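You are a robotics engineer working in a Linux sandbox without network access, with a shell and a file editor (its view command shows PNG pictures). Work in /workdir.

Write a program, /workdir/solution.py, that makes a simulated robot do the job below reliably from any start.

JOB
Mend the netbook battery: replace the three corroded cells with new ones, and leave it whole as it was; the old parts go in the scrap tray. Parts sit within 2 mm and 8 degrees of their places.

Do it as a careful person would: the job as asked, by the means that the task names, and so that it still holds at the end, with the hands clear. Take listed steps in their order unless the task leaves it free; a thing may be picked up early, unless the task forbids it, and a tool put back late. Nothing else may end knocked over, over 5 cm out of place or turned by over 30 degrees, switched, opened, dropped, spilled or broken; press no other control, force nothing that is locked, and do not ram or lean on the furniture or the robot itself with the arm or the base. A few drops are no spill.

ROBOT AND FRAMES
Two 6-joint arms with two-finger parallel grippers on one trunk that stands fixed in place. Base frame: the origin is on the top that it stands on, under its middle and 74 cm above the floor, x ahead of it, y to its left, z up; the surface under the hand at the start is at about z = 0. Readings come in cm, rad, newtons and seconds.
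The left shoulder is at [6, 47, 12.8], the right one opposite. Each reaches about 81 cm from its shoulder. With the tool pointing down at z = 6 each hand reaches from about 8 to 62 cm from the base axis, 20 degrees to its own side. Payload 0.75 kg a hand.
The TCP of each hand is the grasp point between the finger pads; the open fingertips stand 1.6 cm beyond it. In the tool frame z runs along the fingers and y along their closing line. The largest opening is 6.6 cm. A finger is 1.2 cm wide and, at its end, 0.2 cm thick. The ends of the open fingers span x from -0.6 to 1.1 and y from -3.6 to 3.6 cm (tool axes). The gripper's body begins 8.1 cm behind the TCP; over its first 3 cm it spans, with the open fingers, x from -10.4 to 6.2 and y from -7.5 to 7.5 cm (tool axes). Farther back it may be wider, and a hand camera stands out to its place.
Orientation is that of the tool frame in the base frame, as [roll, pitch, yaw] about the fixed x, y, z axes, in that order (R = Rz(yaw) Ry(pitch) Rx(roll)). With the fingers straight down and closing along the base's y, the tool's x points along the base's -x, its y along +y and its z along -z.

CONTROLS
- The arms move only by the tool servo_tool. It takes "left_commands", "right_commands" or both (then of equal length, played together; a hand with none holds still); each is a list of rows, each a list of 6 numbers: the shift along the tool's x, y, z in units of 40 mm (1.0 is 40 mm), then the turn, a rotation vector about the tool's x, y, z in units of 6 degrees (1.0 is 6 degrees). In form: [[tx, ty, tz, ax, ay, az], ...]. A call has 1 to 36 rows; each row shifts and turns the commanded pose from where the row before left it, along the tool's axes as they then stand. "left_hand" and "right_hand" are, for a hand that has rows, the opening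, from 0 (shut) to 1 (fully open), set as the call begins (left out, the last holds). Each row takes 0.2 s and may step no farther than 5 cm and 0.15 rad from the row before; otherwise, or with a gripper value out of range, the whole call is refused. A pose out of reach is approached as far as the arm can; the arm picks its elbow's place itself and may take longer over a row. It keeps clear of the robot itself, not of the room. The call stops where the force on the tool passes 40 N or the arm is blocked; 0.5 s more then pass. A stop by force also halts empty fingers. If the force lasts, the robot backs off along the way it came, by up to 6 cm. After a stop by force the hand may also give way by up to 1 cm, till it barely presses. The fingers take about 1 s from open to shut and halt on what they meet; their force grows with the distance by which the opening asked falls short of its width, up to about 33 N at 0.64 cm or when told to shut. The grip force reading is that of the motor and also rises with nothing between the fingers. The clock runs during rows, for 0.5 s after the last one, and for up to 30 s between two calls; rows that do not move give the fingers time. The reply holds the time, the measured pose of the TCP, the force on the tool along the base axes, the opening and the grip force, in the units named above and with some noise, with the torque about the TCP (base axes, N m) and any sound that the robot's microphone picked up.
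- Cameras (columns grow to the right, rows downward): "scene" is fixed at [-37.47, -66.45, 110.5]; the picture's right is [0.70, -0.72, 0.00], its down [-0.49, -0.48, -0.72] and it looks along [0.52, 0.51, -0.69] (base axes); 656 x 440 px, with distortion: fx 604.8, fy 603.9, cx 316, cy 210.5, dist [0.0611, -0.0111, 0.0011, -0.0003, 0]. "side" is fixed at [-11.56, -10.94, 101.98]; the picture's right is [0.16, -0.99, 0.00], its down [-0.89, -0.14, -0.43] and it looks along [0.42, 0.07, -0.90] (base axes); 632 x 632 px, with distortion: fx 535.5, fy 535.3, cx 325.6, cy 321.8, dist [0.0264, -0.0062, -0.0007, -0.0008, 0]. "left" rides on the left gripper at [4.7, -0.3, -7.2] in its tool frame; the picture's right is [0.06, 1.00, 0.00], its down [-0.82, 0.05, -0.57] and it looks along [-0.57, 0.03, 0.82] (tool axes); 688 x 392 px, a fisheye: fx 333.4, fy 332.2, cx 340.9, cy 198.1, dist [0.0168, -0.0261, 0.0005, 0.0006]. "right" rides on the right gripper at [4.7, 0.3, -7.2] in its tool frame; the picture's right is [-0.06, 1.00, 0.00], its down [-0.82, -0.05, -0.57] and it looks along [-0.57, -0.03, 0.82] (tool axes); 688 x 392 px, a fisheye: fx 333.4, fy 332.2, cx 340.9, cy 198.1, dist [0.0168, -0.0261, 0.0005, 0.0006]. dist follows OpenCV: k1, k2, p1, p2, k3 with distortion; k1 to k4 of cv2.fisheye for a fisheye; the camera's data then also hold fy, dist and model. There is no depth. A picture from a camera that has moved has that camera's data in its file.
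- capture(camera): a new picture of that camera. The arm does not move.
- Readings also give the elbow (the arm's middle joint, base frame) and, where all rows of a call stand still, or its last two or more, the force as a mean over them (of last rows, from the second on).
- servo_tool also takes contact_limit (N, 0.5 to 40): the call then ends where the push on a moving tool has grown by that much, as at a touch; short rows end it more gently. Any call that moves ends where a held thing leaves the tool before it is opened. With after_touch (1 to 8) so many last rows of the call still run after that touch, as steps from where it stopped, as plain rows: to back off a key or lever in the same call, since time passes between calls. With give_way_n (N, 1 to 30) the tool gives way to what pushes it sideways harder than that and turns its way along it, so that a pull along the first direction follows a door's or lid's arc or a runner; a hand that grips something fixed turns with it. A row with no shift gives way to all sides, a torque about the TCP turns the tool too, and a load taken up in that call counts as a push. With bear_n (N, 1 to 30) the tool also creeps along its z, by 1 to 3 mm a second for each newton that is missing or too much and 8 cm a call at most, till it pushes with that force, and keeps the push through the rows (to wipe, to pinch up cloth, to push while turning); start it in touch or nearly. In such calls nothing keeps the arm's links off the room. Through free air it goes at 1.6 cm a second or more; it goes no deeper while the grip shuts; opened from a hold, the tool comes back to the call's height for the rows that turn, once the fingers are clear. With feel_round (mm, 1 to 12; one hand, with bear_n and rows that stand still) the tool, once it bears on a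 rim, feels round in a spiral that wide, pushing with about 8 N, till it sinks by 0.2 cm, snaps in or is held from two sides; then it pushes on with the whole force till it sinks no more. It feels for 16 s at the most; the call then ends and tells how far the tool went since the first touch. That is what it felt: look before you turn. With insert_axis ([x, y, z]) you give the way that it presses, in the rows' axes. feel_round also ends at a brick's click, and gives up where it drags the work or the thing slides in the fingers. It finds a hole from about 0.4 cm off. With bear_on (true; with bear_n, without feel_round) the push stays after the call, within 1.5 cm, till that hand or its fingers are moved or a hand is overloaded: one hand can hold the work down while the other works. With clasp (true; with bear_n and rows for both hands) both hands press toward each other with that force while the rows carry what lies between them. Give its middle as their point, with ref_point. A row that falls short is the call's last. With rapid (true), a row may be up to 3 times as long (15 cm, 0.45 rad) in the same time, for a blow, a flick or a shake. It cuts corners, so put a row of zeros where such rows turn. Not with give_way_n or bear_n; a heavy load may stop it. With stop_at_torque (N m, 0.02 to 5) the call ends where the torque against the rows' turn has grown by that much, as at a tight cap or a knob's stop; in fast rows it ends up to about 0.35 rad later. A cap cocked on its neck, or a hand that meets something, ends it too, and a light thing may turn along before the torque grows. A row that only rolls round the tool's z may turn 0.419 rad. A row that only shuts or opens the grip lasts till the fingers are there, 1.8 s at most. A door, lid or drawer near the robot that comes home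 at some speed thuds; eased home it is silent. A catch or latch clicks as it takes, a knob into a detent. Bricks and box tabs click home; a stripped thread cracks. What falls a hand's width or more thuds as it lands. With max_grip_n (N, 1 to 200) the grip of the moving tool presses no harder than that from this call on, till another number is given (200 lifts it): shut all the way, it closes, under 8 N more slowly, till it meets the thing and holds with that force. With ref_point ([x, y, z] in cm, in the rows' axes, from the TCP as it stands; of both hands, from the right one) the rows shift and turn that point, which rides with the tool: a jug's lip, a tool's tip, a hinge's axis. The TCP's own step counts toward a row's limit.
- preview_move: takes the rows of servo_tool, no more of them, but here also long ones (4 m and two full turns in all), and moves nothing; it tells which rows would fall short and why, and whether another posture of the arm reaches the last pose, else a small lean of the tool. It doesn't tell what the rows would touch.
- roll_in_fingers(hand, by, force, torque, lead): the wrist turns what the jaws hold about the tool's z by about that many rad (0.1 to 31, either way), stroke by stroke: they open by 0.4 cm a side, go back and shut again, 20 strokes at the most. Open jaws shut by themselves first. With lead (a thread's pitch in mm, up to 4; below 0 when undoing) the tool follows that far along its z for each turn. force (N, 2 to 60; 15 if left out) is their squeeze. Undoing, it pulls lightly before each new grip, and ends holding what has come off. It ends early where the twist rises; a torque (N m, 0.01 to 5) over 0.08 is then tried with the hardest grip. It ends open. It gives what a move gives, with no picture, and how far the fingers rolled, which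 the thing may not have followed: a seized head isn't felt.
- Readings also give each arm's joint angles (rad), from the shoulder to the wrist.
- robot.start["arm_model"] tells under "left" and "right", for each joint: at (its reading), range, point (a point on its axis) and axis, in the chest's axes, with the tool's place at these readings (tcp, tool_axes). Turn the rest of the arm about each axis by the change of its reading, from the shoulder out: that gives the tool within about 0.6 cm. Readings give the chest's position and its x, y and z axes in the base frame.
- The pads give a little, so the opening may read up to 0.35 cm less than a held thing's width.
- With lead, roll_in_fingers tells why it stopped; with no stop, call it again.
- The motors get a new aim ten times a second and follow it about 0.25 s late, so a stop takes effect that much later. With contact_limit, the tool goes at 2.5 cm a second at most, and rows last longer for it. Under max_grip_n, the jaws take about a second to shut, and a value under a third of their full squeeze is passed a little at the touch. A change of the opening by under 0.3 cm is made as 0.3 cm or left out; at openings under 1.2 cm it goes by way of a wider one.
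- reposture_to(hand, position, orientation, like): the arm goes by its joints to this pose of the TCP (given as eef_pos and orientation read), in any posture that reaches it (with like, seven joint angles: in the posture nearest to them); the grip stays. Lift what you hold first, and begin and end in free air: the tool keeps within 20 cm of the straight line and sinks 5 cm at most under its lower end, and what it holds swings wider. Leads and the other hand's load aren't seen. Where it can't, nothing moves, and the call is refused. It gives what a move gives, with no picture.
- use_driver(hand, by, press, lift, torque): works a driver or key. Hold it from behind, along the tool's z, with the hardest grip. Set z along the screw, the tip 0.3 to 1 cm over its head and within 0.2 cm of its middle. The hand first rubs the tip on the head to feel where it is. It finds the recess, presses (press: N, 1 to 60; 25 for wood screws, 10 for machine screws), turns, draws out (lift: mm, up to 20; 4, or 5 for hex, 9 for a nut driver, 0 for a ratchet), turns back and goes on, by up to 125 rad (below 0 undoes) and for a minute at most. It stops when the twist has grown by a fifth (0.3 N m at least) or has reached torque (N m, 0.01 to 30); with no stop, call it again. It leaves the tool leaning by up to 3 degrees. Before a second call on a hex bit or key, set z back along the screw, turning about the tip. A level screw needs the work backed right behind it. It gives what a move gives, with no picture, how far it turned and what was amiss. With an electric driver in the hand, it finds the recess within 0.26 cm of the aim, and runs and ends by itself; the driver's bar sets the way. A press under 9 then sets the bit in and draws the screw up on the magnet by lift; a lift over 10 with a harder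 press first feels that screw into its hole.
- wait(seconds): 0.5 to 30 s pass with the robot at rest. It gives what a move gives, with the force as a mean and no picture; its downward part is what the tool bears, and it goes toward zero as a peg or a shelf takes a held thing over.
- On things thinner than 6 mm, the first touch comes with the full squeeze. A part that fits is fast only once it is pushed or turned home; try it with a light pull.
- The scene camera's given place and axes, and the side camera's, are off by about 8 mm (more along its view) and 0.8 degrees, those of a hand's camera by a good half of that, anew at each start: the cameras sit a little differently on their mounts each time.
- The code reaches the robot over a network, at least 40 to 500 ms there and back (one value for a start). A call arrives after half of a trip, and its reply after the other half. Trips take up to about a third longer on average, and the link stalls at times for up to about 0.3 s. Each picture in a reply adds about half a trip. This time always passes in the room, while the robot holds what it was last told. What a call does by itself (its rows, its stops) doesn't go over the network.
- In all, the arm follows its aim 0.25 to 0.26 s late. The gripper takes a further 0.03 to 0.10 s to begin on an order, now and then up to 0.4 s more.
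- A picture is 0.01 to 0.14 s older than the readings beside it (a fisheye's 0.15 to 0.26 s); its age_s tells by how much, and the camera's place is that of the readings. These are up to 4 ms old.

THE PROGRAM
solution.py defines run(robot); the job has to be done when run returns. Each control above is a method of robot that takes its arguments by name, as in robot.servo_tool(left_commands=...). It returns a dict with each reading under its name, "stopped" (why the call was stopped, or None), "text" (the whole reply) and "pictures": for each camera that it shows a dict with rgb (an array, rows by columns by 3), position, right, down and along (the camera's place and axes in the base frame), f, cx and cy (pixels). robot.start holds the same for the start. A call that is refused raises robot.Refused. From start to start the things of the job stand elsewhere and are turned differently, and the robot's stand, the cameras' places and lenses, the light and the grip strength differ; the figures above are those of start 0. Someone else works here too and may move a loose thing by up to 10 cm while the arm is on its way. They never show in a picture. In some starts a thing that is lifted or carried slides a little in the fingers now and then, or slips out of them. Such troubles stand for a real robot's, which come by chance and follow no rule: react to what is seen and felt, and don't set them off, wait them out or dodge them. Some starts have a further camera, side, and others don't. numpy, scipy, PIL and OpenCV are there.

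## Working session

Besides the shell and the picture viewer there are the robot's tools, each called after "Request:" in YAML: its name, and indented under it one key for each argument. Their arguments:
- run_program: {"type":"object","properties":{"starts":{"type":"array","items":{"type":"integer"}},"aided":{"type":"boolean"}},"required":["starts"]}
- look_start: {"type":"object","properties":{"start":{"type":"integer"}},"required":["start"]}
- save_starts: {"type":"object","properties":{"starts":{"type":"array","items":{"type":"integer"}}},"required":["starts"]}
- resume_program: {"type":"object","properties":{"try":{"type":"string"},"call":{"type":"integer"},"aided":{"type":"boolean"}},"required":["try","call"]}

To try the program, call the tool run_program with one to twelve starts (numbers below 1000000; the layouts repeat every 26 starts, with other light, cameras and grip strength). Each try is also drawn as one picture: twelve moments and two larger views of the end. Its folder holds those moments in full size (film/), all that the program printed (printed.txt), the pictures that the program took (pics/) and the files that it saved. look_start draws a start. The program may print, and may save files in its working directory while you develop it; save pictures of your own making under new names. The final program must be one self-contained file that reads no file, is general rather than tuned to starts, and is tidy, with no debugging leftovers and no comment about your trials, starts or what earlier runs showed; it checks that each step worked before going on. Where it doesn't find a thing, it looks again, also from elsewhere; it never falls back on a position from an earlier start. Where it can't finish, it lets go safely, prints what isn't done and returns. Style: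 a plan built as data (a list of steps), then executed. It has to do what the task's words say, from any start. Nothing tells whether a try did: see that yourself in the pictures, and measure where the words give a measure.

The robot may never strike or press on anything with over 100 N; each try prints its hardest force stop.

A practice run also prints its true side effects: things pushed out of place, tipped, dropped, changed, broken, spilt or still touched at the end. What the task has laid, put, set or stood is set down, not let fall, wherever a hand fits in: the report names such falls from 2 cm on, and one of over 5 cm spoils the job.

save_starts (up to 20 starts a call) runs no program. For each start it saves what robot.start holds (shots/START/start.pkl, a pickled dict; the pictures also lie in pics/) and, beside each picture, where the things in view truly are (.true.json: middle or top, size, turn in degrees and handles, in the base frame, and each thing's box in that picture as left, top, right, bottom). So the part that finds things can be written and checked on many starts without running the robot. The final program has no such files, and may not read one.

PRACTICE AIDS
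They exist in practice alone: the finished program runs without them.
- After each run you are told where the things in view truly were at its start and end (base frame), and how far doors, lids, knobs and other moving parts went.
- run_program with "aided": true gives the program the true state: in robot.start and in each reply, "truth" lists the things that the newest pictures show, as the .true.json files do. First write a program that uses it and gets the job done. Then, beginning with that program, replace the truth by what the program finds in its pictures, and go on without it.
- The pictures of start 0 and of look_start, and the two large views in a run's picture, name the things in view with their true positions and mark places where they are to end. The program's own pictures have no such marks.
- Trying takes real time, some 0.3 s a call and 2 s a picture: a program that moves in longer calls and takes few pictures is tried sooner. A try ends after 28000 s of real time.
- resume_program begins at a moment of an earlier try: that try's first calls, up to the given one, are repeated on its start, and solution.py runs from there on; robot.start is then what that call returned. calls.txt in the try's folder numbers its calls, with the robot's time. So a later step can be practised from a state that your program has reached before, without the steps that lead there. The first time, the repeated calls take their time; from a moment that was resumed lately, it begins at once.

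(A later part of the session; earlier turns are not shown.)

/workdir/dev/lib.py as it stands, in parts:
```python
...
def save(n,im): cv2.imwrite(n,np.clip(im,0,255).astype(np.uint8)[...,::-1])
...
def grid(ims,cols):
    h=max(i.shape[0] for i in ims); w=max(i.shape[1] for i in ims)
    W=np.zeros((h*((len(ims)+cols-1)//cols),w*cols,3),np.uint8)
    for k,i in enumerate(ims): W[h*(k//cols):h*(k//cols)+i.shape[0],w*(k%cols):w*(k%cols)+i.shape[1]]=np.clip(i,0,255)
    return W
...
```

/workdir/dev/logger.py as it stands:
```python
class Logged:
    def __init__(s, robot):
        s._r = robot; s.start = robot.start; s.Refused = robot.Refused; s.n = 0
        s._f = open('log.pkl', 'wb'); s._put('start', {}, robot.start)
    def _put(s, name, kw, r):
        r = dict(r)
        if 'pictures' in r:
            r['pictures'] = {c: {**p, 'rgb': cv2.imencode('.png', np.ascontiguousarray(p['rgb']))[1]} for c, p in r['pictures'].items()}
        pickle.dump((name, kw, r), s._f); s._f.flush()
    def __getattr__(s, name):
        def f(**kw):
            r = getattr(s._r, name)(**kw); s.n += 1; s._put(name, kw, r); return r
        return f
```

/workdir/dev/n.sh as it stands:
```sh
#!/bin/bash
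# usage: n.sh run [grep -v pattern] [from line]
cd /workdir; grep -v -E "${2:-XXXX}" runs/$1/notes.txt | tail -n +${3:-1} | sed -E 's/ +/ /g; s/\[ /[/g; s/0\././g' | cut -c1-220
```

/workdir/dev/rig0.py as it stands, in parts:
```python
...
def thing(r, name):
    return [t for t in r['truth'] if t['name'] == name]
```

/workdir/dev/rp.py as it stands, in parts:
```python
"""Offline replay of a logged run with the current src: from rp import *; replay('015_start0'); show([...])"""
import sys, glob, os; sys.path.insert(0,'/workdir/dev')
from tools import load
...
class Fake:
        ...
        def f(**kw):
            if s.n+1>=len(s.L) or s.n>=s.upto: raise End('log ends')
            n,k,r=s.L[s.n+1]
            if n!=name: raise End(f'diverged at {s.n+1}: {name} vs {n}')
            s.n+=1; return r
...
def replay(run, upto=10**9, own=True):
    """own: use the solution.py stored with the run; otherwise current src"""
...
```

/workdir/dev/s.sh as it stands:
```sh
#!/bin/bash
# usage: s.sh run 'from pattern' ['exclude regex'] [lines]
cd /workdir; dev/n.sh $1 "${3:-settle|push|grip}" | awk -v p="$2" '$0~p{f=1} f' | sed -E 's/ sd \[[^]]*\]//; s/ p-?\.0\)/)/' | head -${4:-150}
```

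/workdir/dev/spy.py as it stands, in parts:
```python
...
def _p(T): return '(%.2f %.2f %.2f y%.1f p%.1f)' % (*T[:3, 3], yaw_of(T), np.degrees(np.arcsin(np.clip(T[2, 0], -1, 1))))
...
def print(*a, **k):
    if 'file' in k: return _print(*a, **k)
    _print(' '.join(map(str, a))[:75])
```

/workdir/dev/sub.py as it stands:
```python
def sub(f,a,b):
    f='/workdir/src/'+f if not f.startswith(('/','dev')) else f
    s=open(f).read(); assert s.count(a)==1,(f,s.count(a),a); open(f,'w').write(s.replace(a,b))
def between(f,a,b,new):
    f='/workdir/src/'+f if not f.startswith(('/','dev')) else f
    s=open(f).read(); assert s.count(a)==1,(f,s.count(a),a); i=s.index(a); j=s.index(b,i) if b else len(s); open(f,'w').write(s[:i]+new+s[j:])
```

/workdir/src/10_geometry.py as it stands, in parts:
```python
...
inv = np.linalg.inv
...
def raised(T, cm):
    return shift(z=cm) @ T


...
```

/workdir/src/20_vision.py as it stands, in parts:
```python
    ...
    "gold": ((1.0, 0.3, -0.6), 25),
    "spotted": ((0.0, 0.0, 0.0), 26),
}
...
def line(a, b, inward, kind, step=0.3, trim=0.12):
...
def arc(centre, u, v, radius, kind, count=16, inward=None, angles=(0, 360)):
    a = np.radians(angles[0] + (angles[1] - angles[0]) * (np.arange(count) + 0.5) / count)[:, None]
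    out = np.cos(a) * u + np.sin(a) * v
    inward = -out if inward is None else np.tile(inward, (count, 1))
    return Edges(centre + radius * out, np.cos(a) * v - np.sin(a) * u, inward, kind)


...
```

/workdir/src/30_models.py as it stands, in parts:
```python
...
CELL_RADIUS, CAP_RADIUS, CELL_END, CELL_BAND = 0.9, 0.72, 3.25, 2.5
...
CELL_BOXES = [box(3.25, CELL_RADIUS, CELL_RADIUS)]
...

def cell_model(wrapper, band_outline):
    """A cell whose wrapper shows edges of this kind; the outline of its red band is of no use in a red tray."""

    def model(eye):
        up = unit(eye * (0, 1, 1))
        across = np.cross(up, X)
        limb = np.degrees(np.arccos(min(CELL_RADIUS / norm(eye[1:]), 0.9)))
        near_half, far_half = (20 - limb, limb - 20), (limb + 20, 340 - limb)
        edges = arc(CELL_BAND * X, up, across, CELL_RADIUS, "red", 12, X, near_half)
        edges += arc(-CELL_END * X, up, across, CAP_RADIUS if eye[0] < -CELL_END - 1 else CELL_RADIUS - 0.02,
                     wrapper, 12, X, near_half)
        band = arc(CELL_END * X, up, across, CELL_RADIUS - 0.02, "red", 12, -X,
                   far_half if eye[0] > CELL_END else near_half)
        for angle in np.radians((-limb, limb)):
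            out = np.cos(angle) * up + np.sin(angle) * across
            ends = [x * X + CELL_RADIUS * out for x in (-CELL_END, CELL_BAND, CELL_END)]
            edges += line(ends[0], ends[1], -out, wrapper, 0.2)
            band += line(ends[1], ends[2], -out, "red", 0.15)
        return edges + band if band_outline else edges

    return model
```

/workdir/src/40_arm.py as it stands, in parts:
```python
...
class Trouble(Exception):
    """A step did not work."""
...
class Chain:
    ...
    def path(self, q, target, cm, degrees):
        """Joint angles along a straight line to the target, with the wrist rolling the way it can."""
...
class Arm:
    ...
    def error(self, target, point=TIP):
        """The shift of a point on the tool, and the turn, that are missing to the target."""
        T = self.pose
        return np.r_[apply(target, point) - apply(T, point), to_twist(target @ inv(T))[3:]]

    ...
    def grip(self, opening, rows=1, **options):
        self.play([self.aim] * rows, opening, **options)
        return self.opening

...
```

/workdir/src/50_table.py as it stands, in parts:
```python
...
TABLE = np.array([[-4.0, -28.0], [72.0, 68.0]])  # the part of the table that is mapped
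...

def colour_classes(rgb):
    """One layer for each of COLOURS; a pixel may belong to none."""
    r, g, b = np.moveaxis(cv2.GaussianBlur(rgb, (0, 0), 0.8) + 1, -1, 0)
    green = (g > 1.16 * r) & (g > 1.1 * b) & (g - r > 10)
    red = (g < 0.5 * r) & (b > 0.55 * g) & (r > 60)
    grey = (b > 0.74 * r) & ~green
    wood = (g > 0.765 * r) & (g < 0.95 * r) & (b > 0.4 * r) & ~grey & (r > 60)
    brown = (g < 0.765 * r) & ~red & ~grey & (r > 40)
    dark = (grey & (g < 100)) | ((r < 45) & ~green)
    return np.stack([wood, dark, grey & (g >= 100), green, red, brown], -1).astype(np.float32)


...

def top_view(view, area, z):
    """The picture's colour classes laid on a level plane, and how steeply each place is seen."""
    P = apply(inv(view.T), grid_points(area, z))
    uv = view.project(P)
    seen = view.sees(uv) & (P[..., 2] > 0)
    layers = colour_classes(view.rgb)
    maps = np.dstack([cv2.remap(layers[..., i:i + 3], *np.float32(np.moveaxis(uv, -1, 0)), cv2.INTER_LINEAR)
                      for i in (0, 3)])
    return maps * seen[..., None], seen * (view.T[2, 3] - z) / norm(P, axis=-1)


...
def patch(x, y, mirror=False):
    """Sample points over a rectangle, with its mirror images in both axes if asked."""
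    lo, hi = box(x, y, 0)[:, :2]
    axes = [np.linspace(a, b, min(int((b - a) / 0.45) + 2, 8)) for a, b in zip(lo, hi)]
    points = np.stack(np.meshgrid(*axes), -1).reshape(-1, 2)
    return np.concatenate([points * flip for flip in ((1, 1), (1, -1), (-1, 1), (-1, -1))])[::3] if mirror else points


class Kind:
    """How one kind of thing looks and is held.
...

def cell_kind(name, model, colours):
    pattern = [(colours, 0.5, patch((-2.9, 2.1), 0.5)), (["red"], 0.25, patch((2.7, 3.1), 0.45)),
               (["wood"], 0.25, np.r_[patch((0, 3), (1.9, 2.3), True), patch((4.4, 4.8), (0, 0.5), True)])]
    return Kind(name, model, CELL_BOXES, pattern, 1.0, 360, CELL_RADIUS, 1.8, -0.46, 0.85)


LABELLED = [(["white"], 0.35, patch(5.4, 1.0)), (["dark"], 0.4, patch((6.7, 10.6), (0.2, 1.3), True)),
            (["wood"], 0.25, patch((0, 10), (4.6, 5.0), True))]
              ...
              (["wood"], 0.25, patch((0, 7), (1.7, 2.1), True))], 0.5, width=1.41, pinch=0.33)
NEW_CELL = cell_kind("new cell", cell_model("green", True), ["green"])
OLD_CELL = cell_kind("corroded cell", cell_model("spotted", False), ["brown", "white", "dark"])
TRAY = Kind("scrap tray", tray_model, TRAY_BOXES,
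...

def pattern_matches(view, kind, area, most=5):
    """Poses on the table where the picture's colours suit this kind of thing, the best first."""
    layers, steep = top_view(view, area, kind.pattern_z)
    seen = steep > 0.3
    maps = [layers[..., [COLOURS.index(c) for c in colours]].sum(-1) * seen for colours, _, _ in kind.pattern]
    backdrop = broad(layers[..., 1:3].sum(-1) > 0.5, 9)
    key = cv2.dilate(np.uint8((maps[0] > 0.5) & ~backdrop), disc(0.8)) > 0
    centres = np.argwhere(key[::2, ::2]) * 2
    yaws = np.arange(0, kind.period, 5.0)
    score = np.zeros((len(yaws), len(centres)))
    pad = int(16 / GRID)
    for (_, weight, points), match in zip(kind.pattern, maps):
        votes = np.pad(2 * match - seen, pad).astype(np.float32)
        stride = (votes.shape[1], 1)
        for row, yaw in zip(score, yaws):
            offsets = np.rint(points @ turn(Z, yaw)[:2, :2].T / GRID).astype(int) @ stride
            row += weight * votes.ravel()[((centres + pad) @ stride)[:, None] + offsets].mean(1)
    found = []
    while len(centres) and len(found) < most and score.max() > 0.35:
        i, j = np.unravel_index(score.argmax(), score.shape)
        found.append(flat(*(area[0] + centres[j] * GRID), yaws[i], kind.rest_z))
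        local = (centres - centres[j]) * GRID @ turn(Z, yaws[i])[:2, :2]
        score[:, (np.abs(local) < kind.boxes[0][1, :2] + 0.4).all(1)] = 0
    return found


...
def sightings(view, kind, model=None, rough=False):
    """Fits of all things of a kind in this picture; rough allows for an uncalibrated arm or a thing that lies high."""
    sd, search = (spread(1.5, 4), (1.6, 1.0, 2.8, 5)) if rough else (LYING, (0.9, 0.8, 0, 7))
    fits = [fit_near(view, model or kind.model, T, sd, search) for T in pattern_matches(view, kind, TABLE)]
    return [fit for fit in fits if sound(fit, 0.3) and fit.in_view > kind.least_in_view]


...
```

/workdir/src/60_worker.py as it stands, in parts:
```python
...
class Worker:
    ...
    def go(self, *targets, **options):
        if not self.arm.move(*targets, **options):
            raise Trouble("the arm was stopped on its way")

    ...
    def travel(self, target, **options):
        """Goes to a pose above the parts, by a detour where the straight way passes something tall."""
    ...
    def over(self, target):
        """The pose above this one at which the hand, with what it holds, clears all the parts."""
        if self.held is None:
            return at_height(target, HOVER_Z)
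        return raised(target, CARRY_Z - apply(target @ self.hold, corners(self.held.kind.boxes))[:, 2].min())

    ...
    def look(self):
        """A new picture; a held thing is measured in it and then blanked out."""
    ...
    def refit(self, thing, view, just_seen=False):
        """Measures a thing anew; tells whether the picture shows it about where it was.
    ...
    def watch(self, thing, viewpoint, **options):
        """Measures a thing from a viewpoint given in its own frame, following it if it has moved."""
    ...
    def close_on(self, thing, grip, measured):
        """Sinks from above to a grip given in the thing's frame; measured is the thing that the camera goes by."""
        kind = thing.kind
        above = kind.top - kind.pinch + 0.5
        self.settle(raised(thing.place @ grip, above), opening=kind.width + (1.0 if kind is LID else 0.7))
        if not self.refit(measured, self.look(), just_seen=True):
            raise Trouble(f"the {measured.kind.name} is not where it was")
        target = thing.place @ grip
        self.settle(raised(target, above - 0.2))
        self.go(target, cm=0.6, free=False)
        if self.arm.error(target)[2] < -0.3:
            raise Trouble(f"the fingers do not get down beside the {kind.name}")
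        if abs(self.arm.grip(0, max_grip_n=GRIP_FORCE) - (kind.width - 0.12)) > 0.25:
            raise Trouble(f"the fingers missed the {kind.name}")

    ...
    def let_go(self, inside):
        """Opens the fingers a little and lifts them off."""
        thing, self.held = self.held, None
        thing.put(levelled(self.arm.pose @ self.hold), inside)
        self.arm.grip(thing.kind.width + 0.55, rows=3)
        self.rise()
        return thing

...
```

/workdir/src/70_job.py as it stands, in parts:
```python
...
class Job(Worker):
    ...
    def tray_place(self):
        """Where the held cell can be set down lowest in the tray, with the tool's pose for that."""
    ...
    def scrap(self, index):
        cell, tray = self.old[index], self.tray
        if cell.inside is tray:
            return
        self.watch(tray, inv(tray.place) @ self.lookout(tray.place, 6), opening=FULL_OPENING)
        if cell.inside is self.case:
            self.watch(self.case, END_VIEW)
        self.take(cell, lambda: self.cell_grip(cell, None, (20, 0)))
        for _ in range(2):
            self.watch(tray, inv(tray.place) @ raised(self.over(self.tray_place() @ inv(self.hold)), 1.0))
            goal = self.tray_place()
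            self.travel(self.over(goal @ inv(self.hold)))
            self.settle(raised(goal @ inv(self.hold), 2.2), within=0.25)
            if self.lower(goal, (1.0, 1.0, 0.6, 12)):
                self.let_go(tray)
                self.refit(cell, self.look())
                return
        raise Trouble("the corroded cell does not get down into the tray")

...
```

View /workdir/view/a.png

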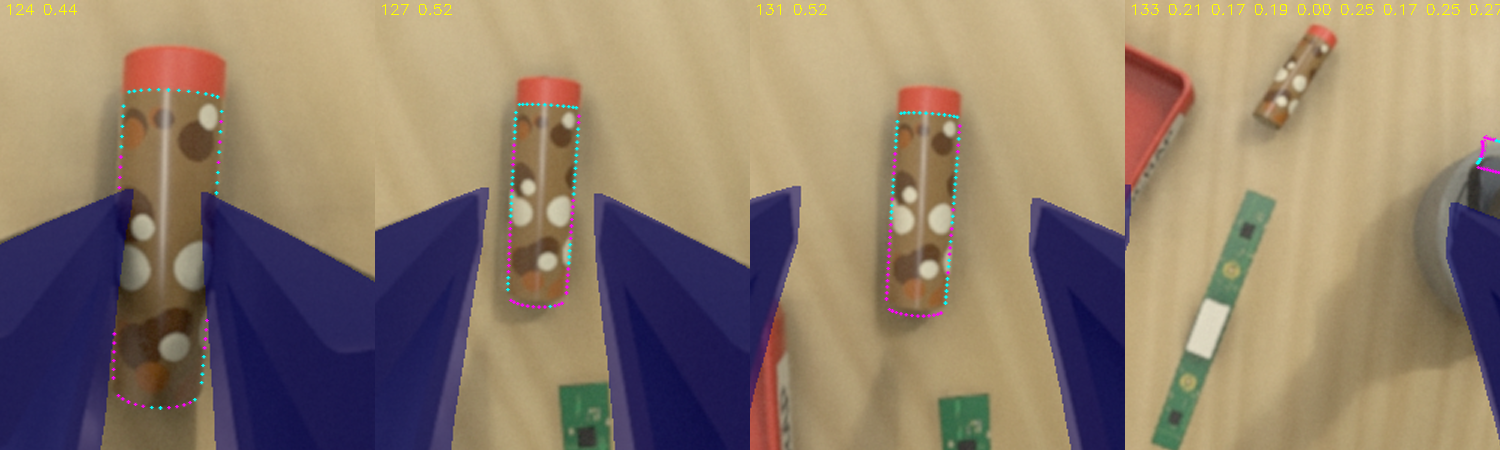

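```bash
cd /workdir; cat > dev/t20.py <<'E'
from rp import *
import numpy as np, cv2
G=replay('020_start0',151); globals().update({k:G[k] for k in ('top_view','TABLE','COLOURS','pattern_matches','OLD_CELL','_p','colour_classes')})
V={f[0]:f[1] for f in G['FITS']}
pal=np.array([(200,170,110),(30,30,30),(255,255,255),(0,200,0),(255,0,0),(130,60,0)],float); ims=[]
for c in (133,135,127,99):
    v=V[c]; L=colour_classes(v.rgb); im=L@pal+(L.sum(-1,keepdims=True)==0)*np.array([0,0,255.])
    ims.append(np.vstack([v.rgb[:200,200:520],im[:200,200:520]])); print(c,[_p(T) for T in pattern_matches(v,OLD_CELL,TABLE)])
save('view/a.png',grid(ims,4))
E
python3 dev/t20.py | tail -4
```

```text
133 ['(25.50 18.50 0.90 y-65.0 p0.0)', '(-1.50 -4.50 0.90 y175.0 p0.0)', '(25.50 12.50 0.90 y75.0 p0.0)', '(47.50 -9.50 0.90 y-55.0 p0.0)', '(47.50 2.00 0.90 y90.0 p0.0)']
135 ['(26.00 13.00 0.90 y85.0 p0.0)', '(1.50 4.00 0.90 y155.0 p0.0)', '(49.50 -10.00 0.90 y-20.0 p0.0)', '(3.00 0.00 0.90 y-105.0 p0.0)', '(25.50 7.00 0.90 y-75.0 p0.0)']
127 ['(13.00 -8.00 0.90 y-115.0 p0.0)', '(3.00 -2.50 0.90 y50.0 p0.0)', '(-2.00 -3.00 0.90 y150.0 p0.0)', '(-2.50 0.50 0.90 y75.0 p0.0)', '(2.50 -1.00 0.90 y105.0 p0.0)']
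99 ['(26.50 11.00 0.90 y-90.0 p0.0)', '(26.00 19.00 0.90 y-80.0 p0.0)', '(25.00 11.00 0.90 y-70.0 p0.0)', '(39.50 11.50 0.90 y70.0 p0.0)', '(35.00 8.50 0.90 y-115.0 p0.0)']
```

View /workdir/view/a.png

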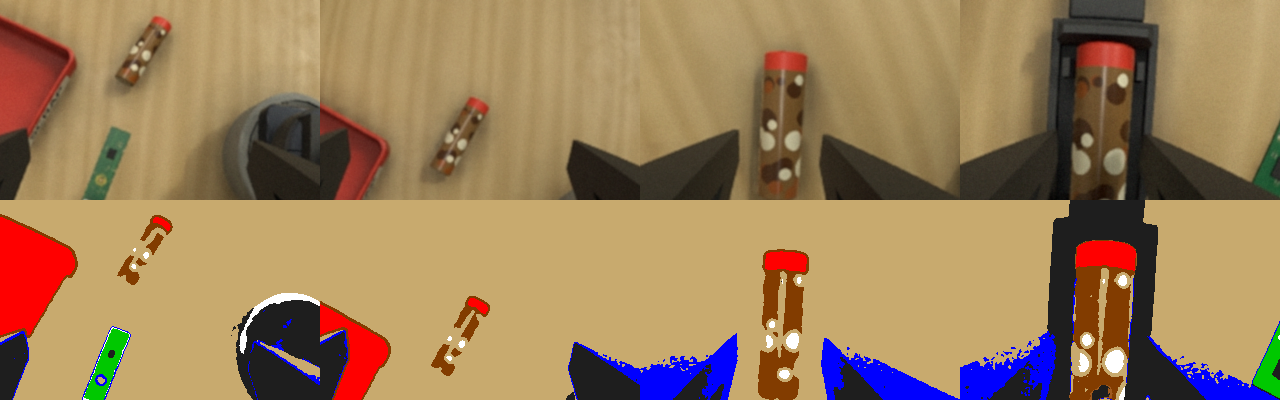

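```bash
cd /workdir; python3 - <<'E'
import sys; sys.path.insert(0,'/workdir/dev')
from sub import *
sub('30_models.py','''def cell_model(wrapper, band_outline):
    """A cell whose wrapper shows edges of this kind; the outline of its red band is of no use in a red tray."""''','''def cell_model(wrapper):
    """A cell whose wrapper shows edges of this kind."""''')
sub('30_models.py','''        band = arc(CELL_END * X, up, across, CELL_RADIUS - 0.02, "red", 12, -X,
                   far_half if eye[0] > CELL_END else near_half)''','''        edges += arc(CELL_END * X, up, across, CELL_RADIUS - 0.02, "red", 12, -X,
                     far_half if eye[0] > CELL_END else near_half)''')
sub('30_models.py','''            edges += line(ends[0], ends[1], -out, wrapper, 0.2)
            band += line(ends[1], ends[2], -out, "red", 0.15)
        return edges + band if band_outline else edges''','''            edges += line(ends[0], ends[1], -out, wrapper, 0.2) + line(ends[1], ends[2], -out, "red", 0.15)
        return edges''')
between('50_table.py','def cell_kind(','LABELLED =','''def cell_kind(name, wrapper, colours, weight):
    around = np.r_[patch((0, 3), (1.7, 2.1), True), patch((4.2, 4.6), (0, 0.5), True)]
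    pattern = [(colours, weight, patch((-2.9, 2.1), 0.5)), (["red"], 0.75 - weight, patch((2.7, 3.1), 0.45)),
               (["wood", "dark"], 0.25, around)]
    return Kind(name, cell_model(wrapper), CELL_BOXES, pattern, 1.0, 360, CELL_RADIUS, 1.8, -0.46, 0.85)


''')
sub('50_table.py','cell_model("green", True), ["green"])','"green", ["green"], 0.5)')
sub('50_table.py','cell_model("spotted", False), ["brown", "white", "dark"])','"spotted", ["brown", "white"], 0.3)')
sub('20_vision.py','(0.0, 0.0, 0.0), 26)','(0.0, 0.0, 0.0), 15)')
sub('60_worker.py','''        self.go(target, cm=0.6, free=False)
''','''        if thing.inside is self.case and kind.period == 360:
            # The case's walls leave little room beside a cell.
            self.go(raised(target, 0.5), cm=0.6, free=False)
            self.arm.grip(kind.width + 0.3)
        self.go(target, cm=0.6, free=False)
''')
sub('60_worker.py','self.arm.error(target)[2] < -0.3','self.arm.error(target)[2] < -0.35')
sub('70_job.py','''            self.watch(tray, inv(tray.place) @ raised(self.over(self.tray_place() @ inv(self.hold)), 1.0))
            goal = self.tray_place()
            self.travel(self.over(goal @ inv(self.hold)))
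''','''            self.travel(raised(self.over(self.tray_place() @ inv(self.hold)), 0.5))
            if not self.refit(tray, self.look(), just_seen=True):
                raise Trouble("the scrap tray is not where it was")
            goal = self.tray_place()
            self.travel(self.over(goal @ inv(self.hold)))
''')
sub('70_job.py','''                self.let_go(tray)
                self.refit(cell, self.look())
                return
''','''                self.let_go(tray)
                return
''')
E
dev/mk.sh; cat > dev/t20.py <<'E'
from rp import *
import numpy as np, cv2, lib
G=replay('020_start0',151); _p=G['_p']
V={f[0]:f[1] for f in G['FITS']}
for c in (127,129,131,133,135,137,139,141,143,145,147,149):
    if c in V: print(c,[(_p(f.place),round(f.share,2)) for f in lib.sightings(V[c],lib.OLD_CELL)])
E
python3 dev/t20.py | tail -12
```

```text
127 [('(13.06 -8.14 0.88 y-116.9 p-0.0)', np.float64(0.69))]
129 [('(13.12 -8.17 0.91 y-117.4 p0.0)', np.float64(0.85))]
131 [('(13.10 -8.16 0.89 y-117.6 p-0.0)', np.float64(0.69))]
133 [('(26.33 19.39 0.90 y91.3 p0.0)', np.float64(0.61))]
135 [('(13.07 -8.19 0.89 y-117.1 p-0.0)', np.float64(0.78))]
137 [('(26.35 19.46 0.90 y92.7 p0.0)', np.float64(0.71))]
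139 []
141 []
143 []
145 [('(26.36 18.19 0.91 y-89.2 p-0.0)', np.float64(0.86))]
147 [('(26.37 18.27 0.91 y-88.8 p-0.0)', np.float64(0.61))]
149 []
```

Request:
run_program:
  starts: [0]
  aided: true

```text
start 0: the program ran to its end; ended at 430 s after 260 calls; force stops 0; side effects: pack case was pushed out of place; pack case is still touched; picture: runs/021_start0/film.png
truly, at the start (base frame, cm): green cell middle [36.2, 26.8, 0.9], turned 53.0 degrees; green cell middle [17.1, 20.0, 0.9], turned -59.0 degrees; green cell middle [17.7, 31.1, 0.9], turned -153.0 degrees; battery lid middle [25.6, 18.0, 2.2], turned -90.0 degrees; scrap tray top [25.5, -5.8, 0.4], turned -118.0 degrees; cell rest middle [27.6, 41.5, 0.7], turned -90.0 degrees; battery case middle [25.6, 18.0, 1.4], turned -90.0 degrees; battery leaflet middle [56.0, 8.8, 13.3], turned -94.0 degrees
truly, at the end (base frame, cm): protection board middle [16.2, 5.6, 0.5], turned -109.0 degrees; green cell middle [36.2, 26.8, 0.9], turned 53.0 degrees; green cell middle [25.1, 1.5, 23.3], turned -92.0 degrees; green cell middle [17.7, 31.1, 0.9], turned -153.0 degrees; battery lid middle [37.1, 12.3, 1.3], turned -109.0 degrees; corroded cell middle [26.2, -6.5, 1.3], turned -118.0 degrees; corroded cell middle [28.8, -7.8, 1.3], turned -118.0 degrees; corroded cell middle [22.0, -4.3, 1.3], turned -118.0 degrees; scrap tray top [25.5, -5.8, 0.4], turned -118.0 degrees; battery case middle [25.2, 7.6, 20.1], turned -92.0 degrees; scrap tray middle [25.5, -5.8, 1.2], turned -118.0 degrees; battery leaflet middle [56.0, 8.8, 13.3], turned -94.0 degrees
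lay new cell 1 in, red end to plus: the new cell does not lie in its seat
lay new cell 1 in, red end to plus: the case is not to be found
lay new cell 1 in, red end to plus: the case is not to be found
Not done: lay new cell 1 in, red end to plus; lay new cell 2 in, red end to
```

```bash
cd /workdir; dev/s.sh 021_start0 "STEP read the"
```

```text
[170] STEP read the pole marks t 277
[172] refit case OK (26.31 18.08 .02 y-88.8) sh .95 iv .89 n 167 d [.04 .04 -.03 .01 -.12 -.06]
[175] refit case OK (26.32 18.04 .06 y-88.9) sh .96 iv .65 n 118 d [.04 . .04 .01 -.02 -.03]
[178] refit case OK (26.31 18.03 .08 y-88.8) sh .95 iv .47 n 79 d [.02 -.01 .02 . .01 .04]
[179] STEP lay new cell 1 in, red end to plus t 285
[181] refit case OK (26.29 18.09 .00 y-88.9) sh .96 iv .90 n 266 d [-.06 -.01 -.08 -.01 -.04 -.03]
[184] refit new cell OK (17.62 2.39 .74 y-58.4) sh 1.00 iv 1.00 n 104 d [.05 .04 -.14 . -.03 .12]
[188] refit new cell OK (17.59 2.42 .76 y-58.5) sh .99 iv 1.00 n 103 d [-.04 -.01 .02 . -.02 -.11]
[193] hold new cell w 1.68 sh .97 iv .73 n 75 d [. -.01 .09 -. -2.71 .54]
[196] hold new cell w 1.68 sh .94 iv .73 n 74 d [-. . . -. .25 -.04]
[196] refit case OK (26.37 18.06 -.03 y-89.0) sh .96 iv .26 n 81 d [.03 .07 -.03 -. .04 -.13]
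[199] hold new cell w 1.68 sh .90 iv .73 n 70 d [-. -. .06 -. -.93 -.08]
[199] refit case OK (26.30 18.07 .05 y-88.9) sh 1.00 iv .25 n 74 d [-.02 -.07 .08 -.01 . .1 ]
[209] lineup [-.02 .04 -.31 -.66 1.07 -.19]
[210] sink dz -.04 [.05 -.01 .37 -1.32 .76 -.2 ] [-1.7 2.2 2.9]
[212] hold new cell w 1.68 sh .79 iv .72 n 60 d [-.06 .02 .27 -. 2.5 -.58]
[212] lower True (26.43 11.17 1.23 y-88.9) [.18 .15 .26 2.19]
[216] TROUBLE the new cell does not lie in its seat ['fit_cell:1493', 'new:1618', 'check_seated:1484']
[216] STEP lay new cell 1 in, red end to plus t 359
[218] refit case FAIL (26.30 18.07 .05 y-88.9) sh .05 iv .91 n 26 d [-.61 1.37 .01 -.01 -.01 1.9 ]
[220] recognise case False (26.30 18.07 .05 y-88.9)
[222] recognise case False (26.30 18.07 .05 y-88.9)
[224] recognise case False (26.30 18.07 .05 y-88.9)
[226] recognise case False (26.30 18.07 .05 y-88.9)
[228] recognise case False (26.30 18.07 .05 y-88.9)
[230] recognise case False (26.30 18.07 .05 y-88.9)
[232] recognise case False (26.30 18.07 .05 y-88.9)
[234] recognise case False (26.30 18.07 .05 y-88.9)
[236] recognise case False (26.30 18.07 .05 y-88.9)
[238] recognise case False (26.30 18.07 .05 y-88.9)
[238] TROUBLE the case is not to be found ['fit_cell:1490', 'watch:1133', 'find:1123']
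[238] STEP lay new cell 1 in, red end to plus t 393
[240] refit case FAIL (26.30 18.07 .05 y-88.9) sh .00 iv .92 n 5 d [.01 -.88 .01 . -.01 -4.79]
[242] recognise case False (26.30 18.07 .05 y-88.9)
[244] recognise case False (26.30 18.07 .05 y-88.9)
[246] recognise case False (26.30 18.07 .05 y-88.9)
[248] recognise case False (26.30 18.07 .05 y-88.9)
[250] recognise case False (26.30 18.07 .05 y-88.9)
[252] recognise case False (26.30 18.07 .05 y-88.9)
[254] recognise case False (26.30 18.07 .05 y-88.9)
[256] recognise case False (26.30 18.07 .05 y-88.9)
[258] recognise case False (26.30 18.07 .05 y-88.9)
[260] recognise case False (26.30 18.07 .05 y-88.9)
[260] TROUBLE the case is not to be found ['fit_cell:1490', 'watch:1133', 'find:1123']
```

```bash
cd /workdir; wc -l src/*.py; cat src/00_head.py src/10_geometry.py src/20_vision.py
```

```text
    7 src/00_head.py
   66 src/10_geometry.py
  287 src/20_vision.py
   32 src/25_hand.py
   85 src/30_models.py
  275 src/40_arm.py
  196 src/50_table.py
  293 src/60_worker.py
  352 src/70_job.py
 1593 total
import copy

import cv2
import numpy as np
from scipy.optimize import least_squares
from scipy.spatial.transform import Rotation

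# ---------------------------------------------------------------- geometry

X, Y, Z = np.eye(3)
inv = np.linalg.inv
norm = np.linalg.norm


def turn(axis, degrees):
    return Rotation.from_rotvec(np.radians(degrees) * np.asarray(axis, float)).as_matrix()


def pose(R=np.eye(3), p=(0, 0, 0)):
    T = np.eye(4)
    T[:3, :3], T[:3, 3] = R, p
    return T


def shift(x=0.0, y=0.0, z=0.0):
    return pose(p=(x, y, z))


def flat(x, y, yaw, z=0.0):
    return pose(turn(Z, yaw), (x, y, z))


def from_twist(v):
    return pose(Rotation.from_rotvec(v[3:]).as_matrix(), v[:3])


def to_twist(T):
    return np.r_[T[:3, 3], Rotation.from_matrix(T[:3, :3]).as_rotvec()]


def apply(T, points):
    return np.asarray(points, float) @ T[:3, :3].T + T[:3, 3]


def unit(v):
    return v / (norm(v, axis=-1, keepdims=True) + 1e-12)


def yaw_of(T):
    return np.degrees(np.arctan2(T[1, 0], T[0, 0]))


def wrap(degrees, period=360.0):
    return (degrees + period / 2) % period - period / 2


def levelled(T):
    return flat(T[0, 3], T[1, 3], yaw_of(T), T[2, 3])


def raised(T, cm):
    return shift(z=cm) @ T


def apart(A, B):
    return norm(A[:2, 3] - B[:2, 3])


def spread(cm, degrees):
    """Standard deviations of a pose, as a twist."""
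    return np.r_[np.broadcast_to(cm, 3), np.radians(np.broadcast_to(degrees, 3))]


# ---------------------------------------------------------------- pictures

WOOD = np.array([165.0, 140.0, 92.0])
# Each kind of edge: colour weights that read higher inside than outside, and the least step.
# A spotted thing's edge is any change of colour.
EDGE_KINDS = {
    "dark": ((-1.0, 0.0, 0.55), 14),
    "finger": ((-1.0, -0.3, 0.3), 25),
    "white": ((0.2, 0.3, 0.5), 25),
    "green": ((-1.0, 1.0, 0.0), 12),
    "red": ((1.0, -1.0, 0.0), 25),
    "gold": ((1.0, 0.3, -0.6), 25),
    "spotted": ((0.0, 0.0, 0.0), 15),
}


class View:
    """A picture with its lens model; T is the camera's stated pose in the base frame."""

    def __init__(self, picture):
        self.raw = np.asarray(picture["rgb"], np.float32)
        self.rgb = self.raw
        self.size = np.array(self.raw.shape[1::-1])
        self.f = np.array([picture["f"], picture.get("fy", picture["f"])])
        self.c = np.array([picture["cx"], picture["cy"]])
        self.k = np.r_[picture.get("dist", []), np.zeros(5)][:5]
        self.fisheye = picture.get("model") == "fisheye"
        axes = np.c_[picture["right"], picture["down"], picture["along"]]
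        self.T = pose(Rotation.from_matrix(axes).as_matrix(), picture["position"])
        self.hidden = np.zeros(self.raw.shape[:2], bool)

    def balance(self, gain=np.ones(3)):
        """Gives the table top its usual colour; keeps the gain given where too little of it shows."""
        v, u = np.mgrid[2:self.size[1]:8, 2:self.size[0]:8]
        uv = np.stack([u, v], -1)
        downward = self.rays(uv) @ self.T[2, :3] < -0.6
        px = self.raw[v, u][downward & self.sees(uv)]
        r, g, b = px.T + 1
        wood = (r > 60) & (g / r > 0.62) & (g / r < 1.04) & (b / g < 0.84) & (b / g > 0.36)
        if wood.sum() > 150:
            gain = WOOD / np.median(px[wood], axis=0)
        self.rgb = (self.raw * gain).astype(np.float32)
        return gain

    def _bend(self, m):
        k = self.k
        r2 = (m * m).sum(-1, keepdims=True)
        if self.fisheye:
            return m * (1 + r2 * (k[0] + r2 * (k[1] + r2 * (k[2] + r2 * k[3]))))
        skew = 2 * m.prod(-1, keepdims=True) * k[[2, 3]] + (r2 + 2 * m * m) * k[[3, 2]]
        return m * (1 + r2 * (k[0] + r2 * (k[1] + r2 * k[4]))) + skew

    def project(self, P):
        """Pixels of points given in the camera's frame."""
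        if self.fisheye:
            r = norm(P[..., :2], axis=-1, keepdims=True) + 1e-9
            m = P[..., :2] / r * np.minimum(np.arctan2(r, P[..., 2:]), 1.6)
        else:
            m = np.clip(P[..., :2] / np.maximum(P[..., 2:], 1e-3), -1.3, 1.3)
        return self._bend(m) * self.f + self.c

    def rays(self, uv):
        target = (np.asarray(uv, float) - self.c) / self.f
        m = target.copy()
        for _ in range(8):
            m += target - self._bend(m)
        if self.fisheye:
            angle = norm(m, axis=-1, keepdims=True) + 1e-9
            return np.concatenate([m / angle * np.sin(angle), np.cos(angle)], -1)
        return unit(np.concatenate([m, np.ones_like(m[..., :1])], -1))

    def sees(self, uv, margin=3):
        """Which pixels lie in the picture and are not behind the fingers."""
        inside = ((uv > margin) & (uv < self.size - 1 - margin)).all(-1)
        if self.fisheye:
            inside &= norm((uv - self.c) / self.f, axis=-1) < 1.0
        ij = np.clip(np.rint(uv).astype(int), 0, self.size - 1)
        return inside & ~self.hidden[ij[..., 1], ij[..., 0]]

    def without(self, T, boxes):
        """This view with a thing at T (in the camera's frame) blanked out."""
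        mask = self.hidden.astype(np.uint8)
        for lo, hi in boxes:
            cuts = np.linspace(lo[0], hi[0], int(hi[0] - lo[0]) + 2)
            for ends in zip(cuts, cuts[1:]):
                corners = [(x, y, z) for x in ends for y in (lo[1], hi[1]) for z in (lo[2], hi[2])]
                hull = cv2.convexHull(np.rint(self.project(apply(T, corners))).astype(np.int32))
                cv2.fillConvexPoly(mask, hull, 1)
                cv2.polylines(mask, [hull], True, 1, 5)
        view = copy.copy(self)
        view.hidden = mask > 0
        return view

    def sample(self, uv):
        flat_uv = uv.reshape(-1, uv.shape[-2], 2).astype(np.float32)
        colours = cv2.remap(self.rgb, flat_uv[..., 0], flat_uv[..., 1], cv2.INTER_LINEAR,
                            borderMode=cv2.BORDER_REPLICATE)
        return colours.reshape(uv.shape[:-1] + (3,))


class Edges:
    """Points on a thing's edges, each with its tangent, its inward direction and its kind."""

    def __init__(self, P=(), along=(), inward=(), kind=()):
        self.P, self.along, self.inward = (np.reshape(a, (-1, 3)).astype(float) for a in (P, along, inward))
        self.kind = np.broadcast_to(np.asarray(kind, "U8"), len(self.P))

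    def __add__(self, other):
        return Edges(*(np.concatenate([getattr(self, a), getattr(other, a)])
                       for a in ("P", "along", "inward", "kind")))

    def __getitem__(self, keep):
        return Edges(self.P[keep], self.along[keep], self.inward[keep], self.kind[keep])

    def __len__(self):
        return len(self.P)


def line(a, b, inward, kind, step=0.3, trim=0.12):
    a, b = np.array(a, float), np.array(b, float)
    length = norm(b - a)
    n = max(1, int(round(length / step)))
    trim = min(trim / length, 0.4)
    t = trim + (1 - 2 * trim) * (np.arange(n) + 0.5) / n
    return Edges(a + t[:, None] * (b - a), np.tile((b - a) / length, (n, 1)), np.tile(inward, (n, 1)), kind)


def rectangle(x0, x1, y0, y1, z, kind, step=0.3, end_step=0.15):
    return (line((x0, y0, z), (x1, y0, z), Y, kind, step) + line((x0, y1, z), (x1, y1, z), -Y, kind, step)
            + line((x0, y0, z), (x0, y1, z), X, kind, end_step)
            + line((x1, y0, z), (x1, y1, z), -X, kind, end_step))


def arc(centre, u, v, radius, kind, count=16, inward=None, angles=(0, 360)):
    a = np.radians(angles[0] + (angles[1] - angles[0]) * (np.arange(count) + 0.5) / count)[:, None]
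    out = np.cos(a) * u + np.sin(a) * v
    inward = -out if inward is None else np.tile(inward, (count, 1))
    return Edges(centre + radius * out, np.cos(a) * v - np.sin(a) * u, inward, kind)


def box(x, y, z):
    """A box from three ranges; a single number stands for plus and minus that much."""
    return np.array([(-r, r) if np.isscalar(r) else sorted(r) for r in (x, y, z)], float).T


def box_entry(eye, points, boxes):
    """Where the sight line to each point first enters a box, as a share of the way there."""
    first = np.full(len(points), np.inf)
    d = points - eye
    d = np.where(np.abs(d) < 1e-9, 1e-9, d)
    for lo, hi in boxes:
        a, b = (lo - eye) / d, (hi - eye) / d
        near, far = np.minimum(a, b).max(1), np.maximum(a, b).min(1)
        first = np.where((near < far) & (far > 0), np.minimum(first, near), first)
    return first


def outline(boxes, eye, kind, others=(), step=0.4, end_step=0.15):
    """The edges of these boxes that stand out against the background, seen from eye."""
    edges = Edges()
    for lo, hi in boxes:
        for axis in range(3):
            i, j = (axis + 1) % 3, (axis + 2) % 3
            for si, sj in ((0, 0), (0, 1), (1, 0), (1, 1)):
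                a = lo.copy()
                a[i], a[j] = (lo, hi)[si][i], (lo, hi)[sj][j]
                ni, nj = np.eye(3)[i] * (2 * si - 1), np.eye(3)[j] * (2 * sj - 1)
                if (ni @ (eye - a) > 0) != (nj @ (eye - a) > 0):
                    b = a.copy()
                    b[axis] = hi[axis]
                    edges += line(a, b, -(ni + nj), kind, end_step if axis else step)
    sight = edges.P - eye
    out = unit(np.cross(edges.along, sight))
    out *= -np.sign((out * edges.inward).sum(1, keepdims=True))
    edges.inward = -out
    clear = np.ones(len(edges), bool)
    for gap in (0.001, 0.012):
        beside = edges.P + out * gap * norm(sight, axis=1, keepdims=True)
        clear &= np.isinf(box_entry(eye, beside, list(boxes) + list(others)))
    return edges[clear]


def unhidden(edges, eye, boxes, margin=0.1):
    """The edge points that these boxes do not cover."""
    keep = np.ones(len(edges), bool)
    for side in (-margin, 0, margin):
        keep &= box_entry(eye, edges.P + side * unit(edges.inward), boxes) > 0.997
    return edges[keep]


def edge_profiles(view, T, edges, reach):
    """How strongly the picture shows each edge at every pixel along its normal."""
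    P = apply(T, edges.P)
    uv = view.project(P)
    tangent = unit(view.project(P + 0.01 * edges.along @ T[:3, :3].T) - uv)
    normal = tangent[:, ::-1] * (1, -1)
    inward = view.project(P + 0.01 * edges.inward @ T[:3, :3].T) - uv
    normal *= np.where((normal * inward).sum(1, keepdims=True) > 0, -1, 1)
    steps = np.arange(-reach - 3, reach + 4)
    track = uv[:, None] + steps[None, :, None] * normal[:, None]
    colours = sum(view.sample(track + side * tangent[:, None]) for side in (-1.2, 0, 1.2)) / 3
    weights = np.array([EDGE_KINDS[k][0] for k in edges.kind])
    least = np.array([EDGE_KINDS[k][1] for k in edges.kind])[:, None]
    slope = colours[:, 2:-4] - colours[:, 4:-2] + 0.5 * (colours[:, 1:-5] - colours[:, 5:-1])
    step = colours[:, :-6] - colours[:, 6:]
    slope, step = (np.where(edges.kind[:, None] == "spotted", norm(change, axis=-1),
                            np.einsum("nsc,nc->ns", change, weights)) for change in (slope, step))
    dark = np.isin(edges.kind, ("dark", "finger"))[:, None]
    grey = np.abs(colours[:, :-6, 0] - colours[:, :-6, 2])
    fitting = np.where(dark, np.clip((42 - grey) / 18, 0, 1) * np.clip((150 - colours[:, :-6, 1]) / 30, 0, 1), 1)
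    strength = np.clip(slope / least, 0, None) * (step > least) * fitting * view.sees(track[:, 3:-3])
    return uv, normal, slope, strength


def pixel_jacobian(view, T, edges, uv, normal):
    """Pixels that each edge point moves along its normal for a twist in the thing's frame."""
    moves = [np.broadcast_to(e, edges.P.shape) for e in np.eye(3)] + [np.cross(e, edges.P) for e in np.eye(3)]
    return np.stack([((view.project(apply(T, edges.P + 1e-4 * m)) - uv) * normal).sum(1) / 1e-4
                     for m in moves], 1)


class Fit:
    """A thing's pose in the camera's frame with its covariance.

    in_view is the share of its edges that could be seen, share how many of those were found."""

    def __init__(self, T, in_view=0.0, share=0.0, count=0, cov=np.eye(6)):
        self.T, self.in_view, self.share, self.count, self.cov = T, in_view, share, count, cov
        self.sd = np.sqrt(np.diag(cov))


def visible_edges(view, T, model):
    edges = model(inv(T)[:3, 3])
    return edges[view.sees(view.project(apply(T, edges.P)))]


def search_pose(view, T, model, ranges):
    """The best pose on a grid of twists round T; ranges gives (half range, step) by twist index."""
    edges = visible_edges(view, T, model)
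    if len(edges) < 8:
        return T
    grids = np.meshgrid(*[np.arange(-round(r / s), round(r / s) + 1) * s for r, s in ranges.values()])
    twists = np.zeros((grids[0].size, 6))
    twists[:, list(ranges)] = np.stack([g.ravel() for g in grids], 1)
    uv, normal, _, _ = edge_profiles(view, T, edges, 0)
    moved = twists @ pixel_jacobian(view, T, edges, uv, normal).T
    reach = int(min(np.abs(moved).max(), 90)) + 1
    strength = np.minimum(edge_profiles(view, T, edges, reach)[3], 2.5).astype(np.float32)
    strength = cv2.GaussianBlur(cv2.dilate(strength, np.ones((1, 3))), (9, 1), 2)
    index = np.clip(np.rint(moved).astype(int) + reach, 0, 2 * reach)
    score = strength[np.arange(len(edges)), index].sum(1)
    return T @ from_twist(twists[score.argmax()])


def find_edges(view, T, edges, reach):
    """The offset in pixels of the likeliest picture edge from each model edge."""
    uv, normal, slope, strength = edge_profiles(view, T, edges, reach + 1)
    offsets = np.arange(-reach, reach + 1)
    peak = (slope[:, 1:-1] >= slope[:, :-2]) & (slope[:, 1:-1] >= slope[:, 2:])
    score = np.sqrt(strength[:, 1:-1]) * peak * np.exp(-0.5 * (offsets / (0.8 * reach)) ** 2)
    rows, best = np.arange(len(edges)), score.argmax(1)
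    a, b, c = (slope[rows, best + i] for i in range(3))
    offset = offsets[best] + np.clip(0.5 * (a - c) / np.minimum(a - 2 * b + c, -1e-6), -0.5, 0.5)
    return uv, normal, offset, score[rows, best] > 0.3


def fit_pose(view, prior, model, sd, start=None, reaches=(12, 8, 5, 3, 3)):
    """Refines a pose on the picture's edges; sd says how far it may stray from the prior."""
    T = prior if start is None else start
    for reach in reaches:
        edges = visible_edges(view, T, model)
        if len(edges) < 8:
            return Fit(T)
        uv, normal, offset, found = find_edges(view, T, edges, reach)
        J = pixel_jacobian(view, T, edges, uv, normal)
        strayed, step = to_twist(inv(prior) @ T), np.zeros(6)
        for scale in np.geomspace(reach, max(0.5, reach / 6), 5):
            w = found / (1 + ((offset - J @ step) / scale) ** 2) ** 2 / 1.5
            H = J.T @ (J * w[:, None]) + np.diag(sd ** -2.0)
            step = np.linalg.solve(H, J.T @ (w * offset) - strayed / sd ** 2)
        T = T @ from_twist(step)
    good = found & (np.abs(offset - J @ step) < 1.2)
    lengthwise = np.abs(edges.along[:, 0]) > 0.7
    share = min([good.mean()] + [good[group].mean() for group in (lengthwise, ~lengthwise) if group.sum() > 8])
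    return Fit(T, len(edges) / len(model(inv(T)[:3, 3])), share, int(good.sum()), inv(H))
```

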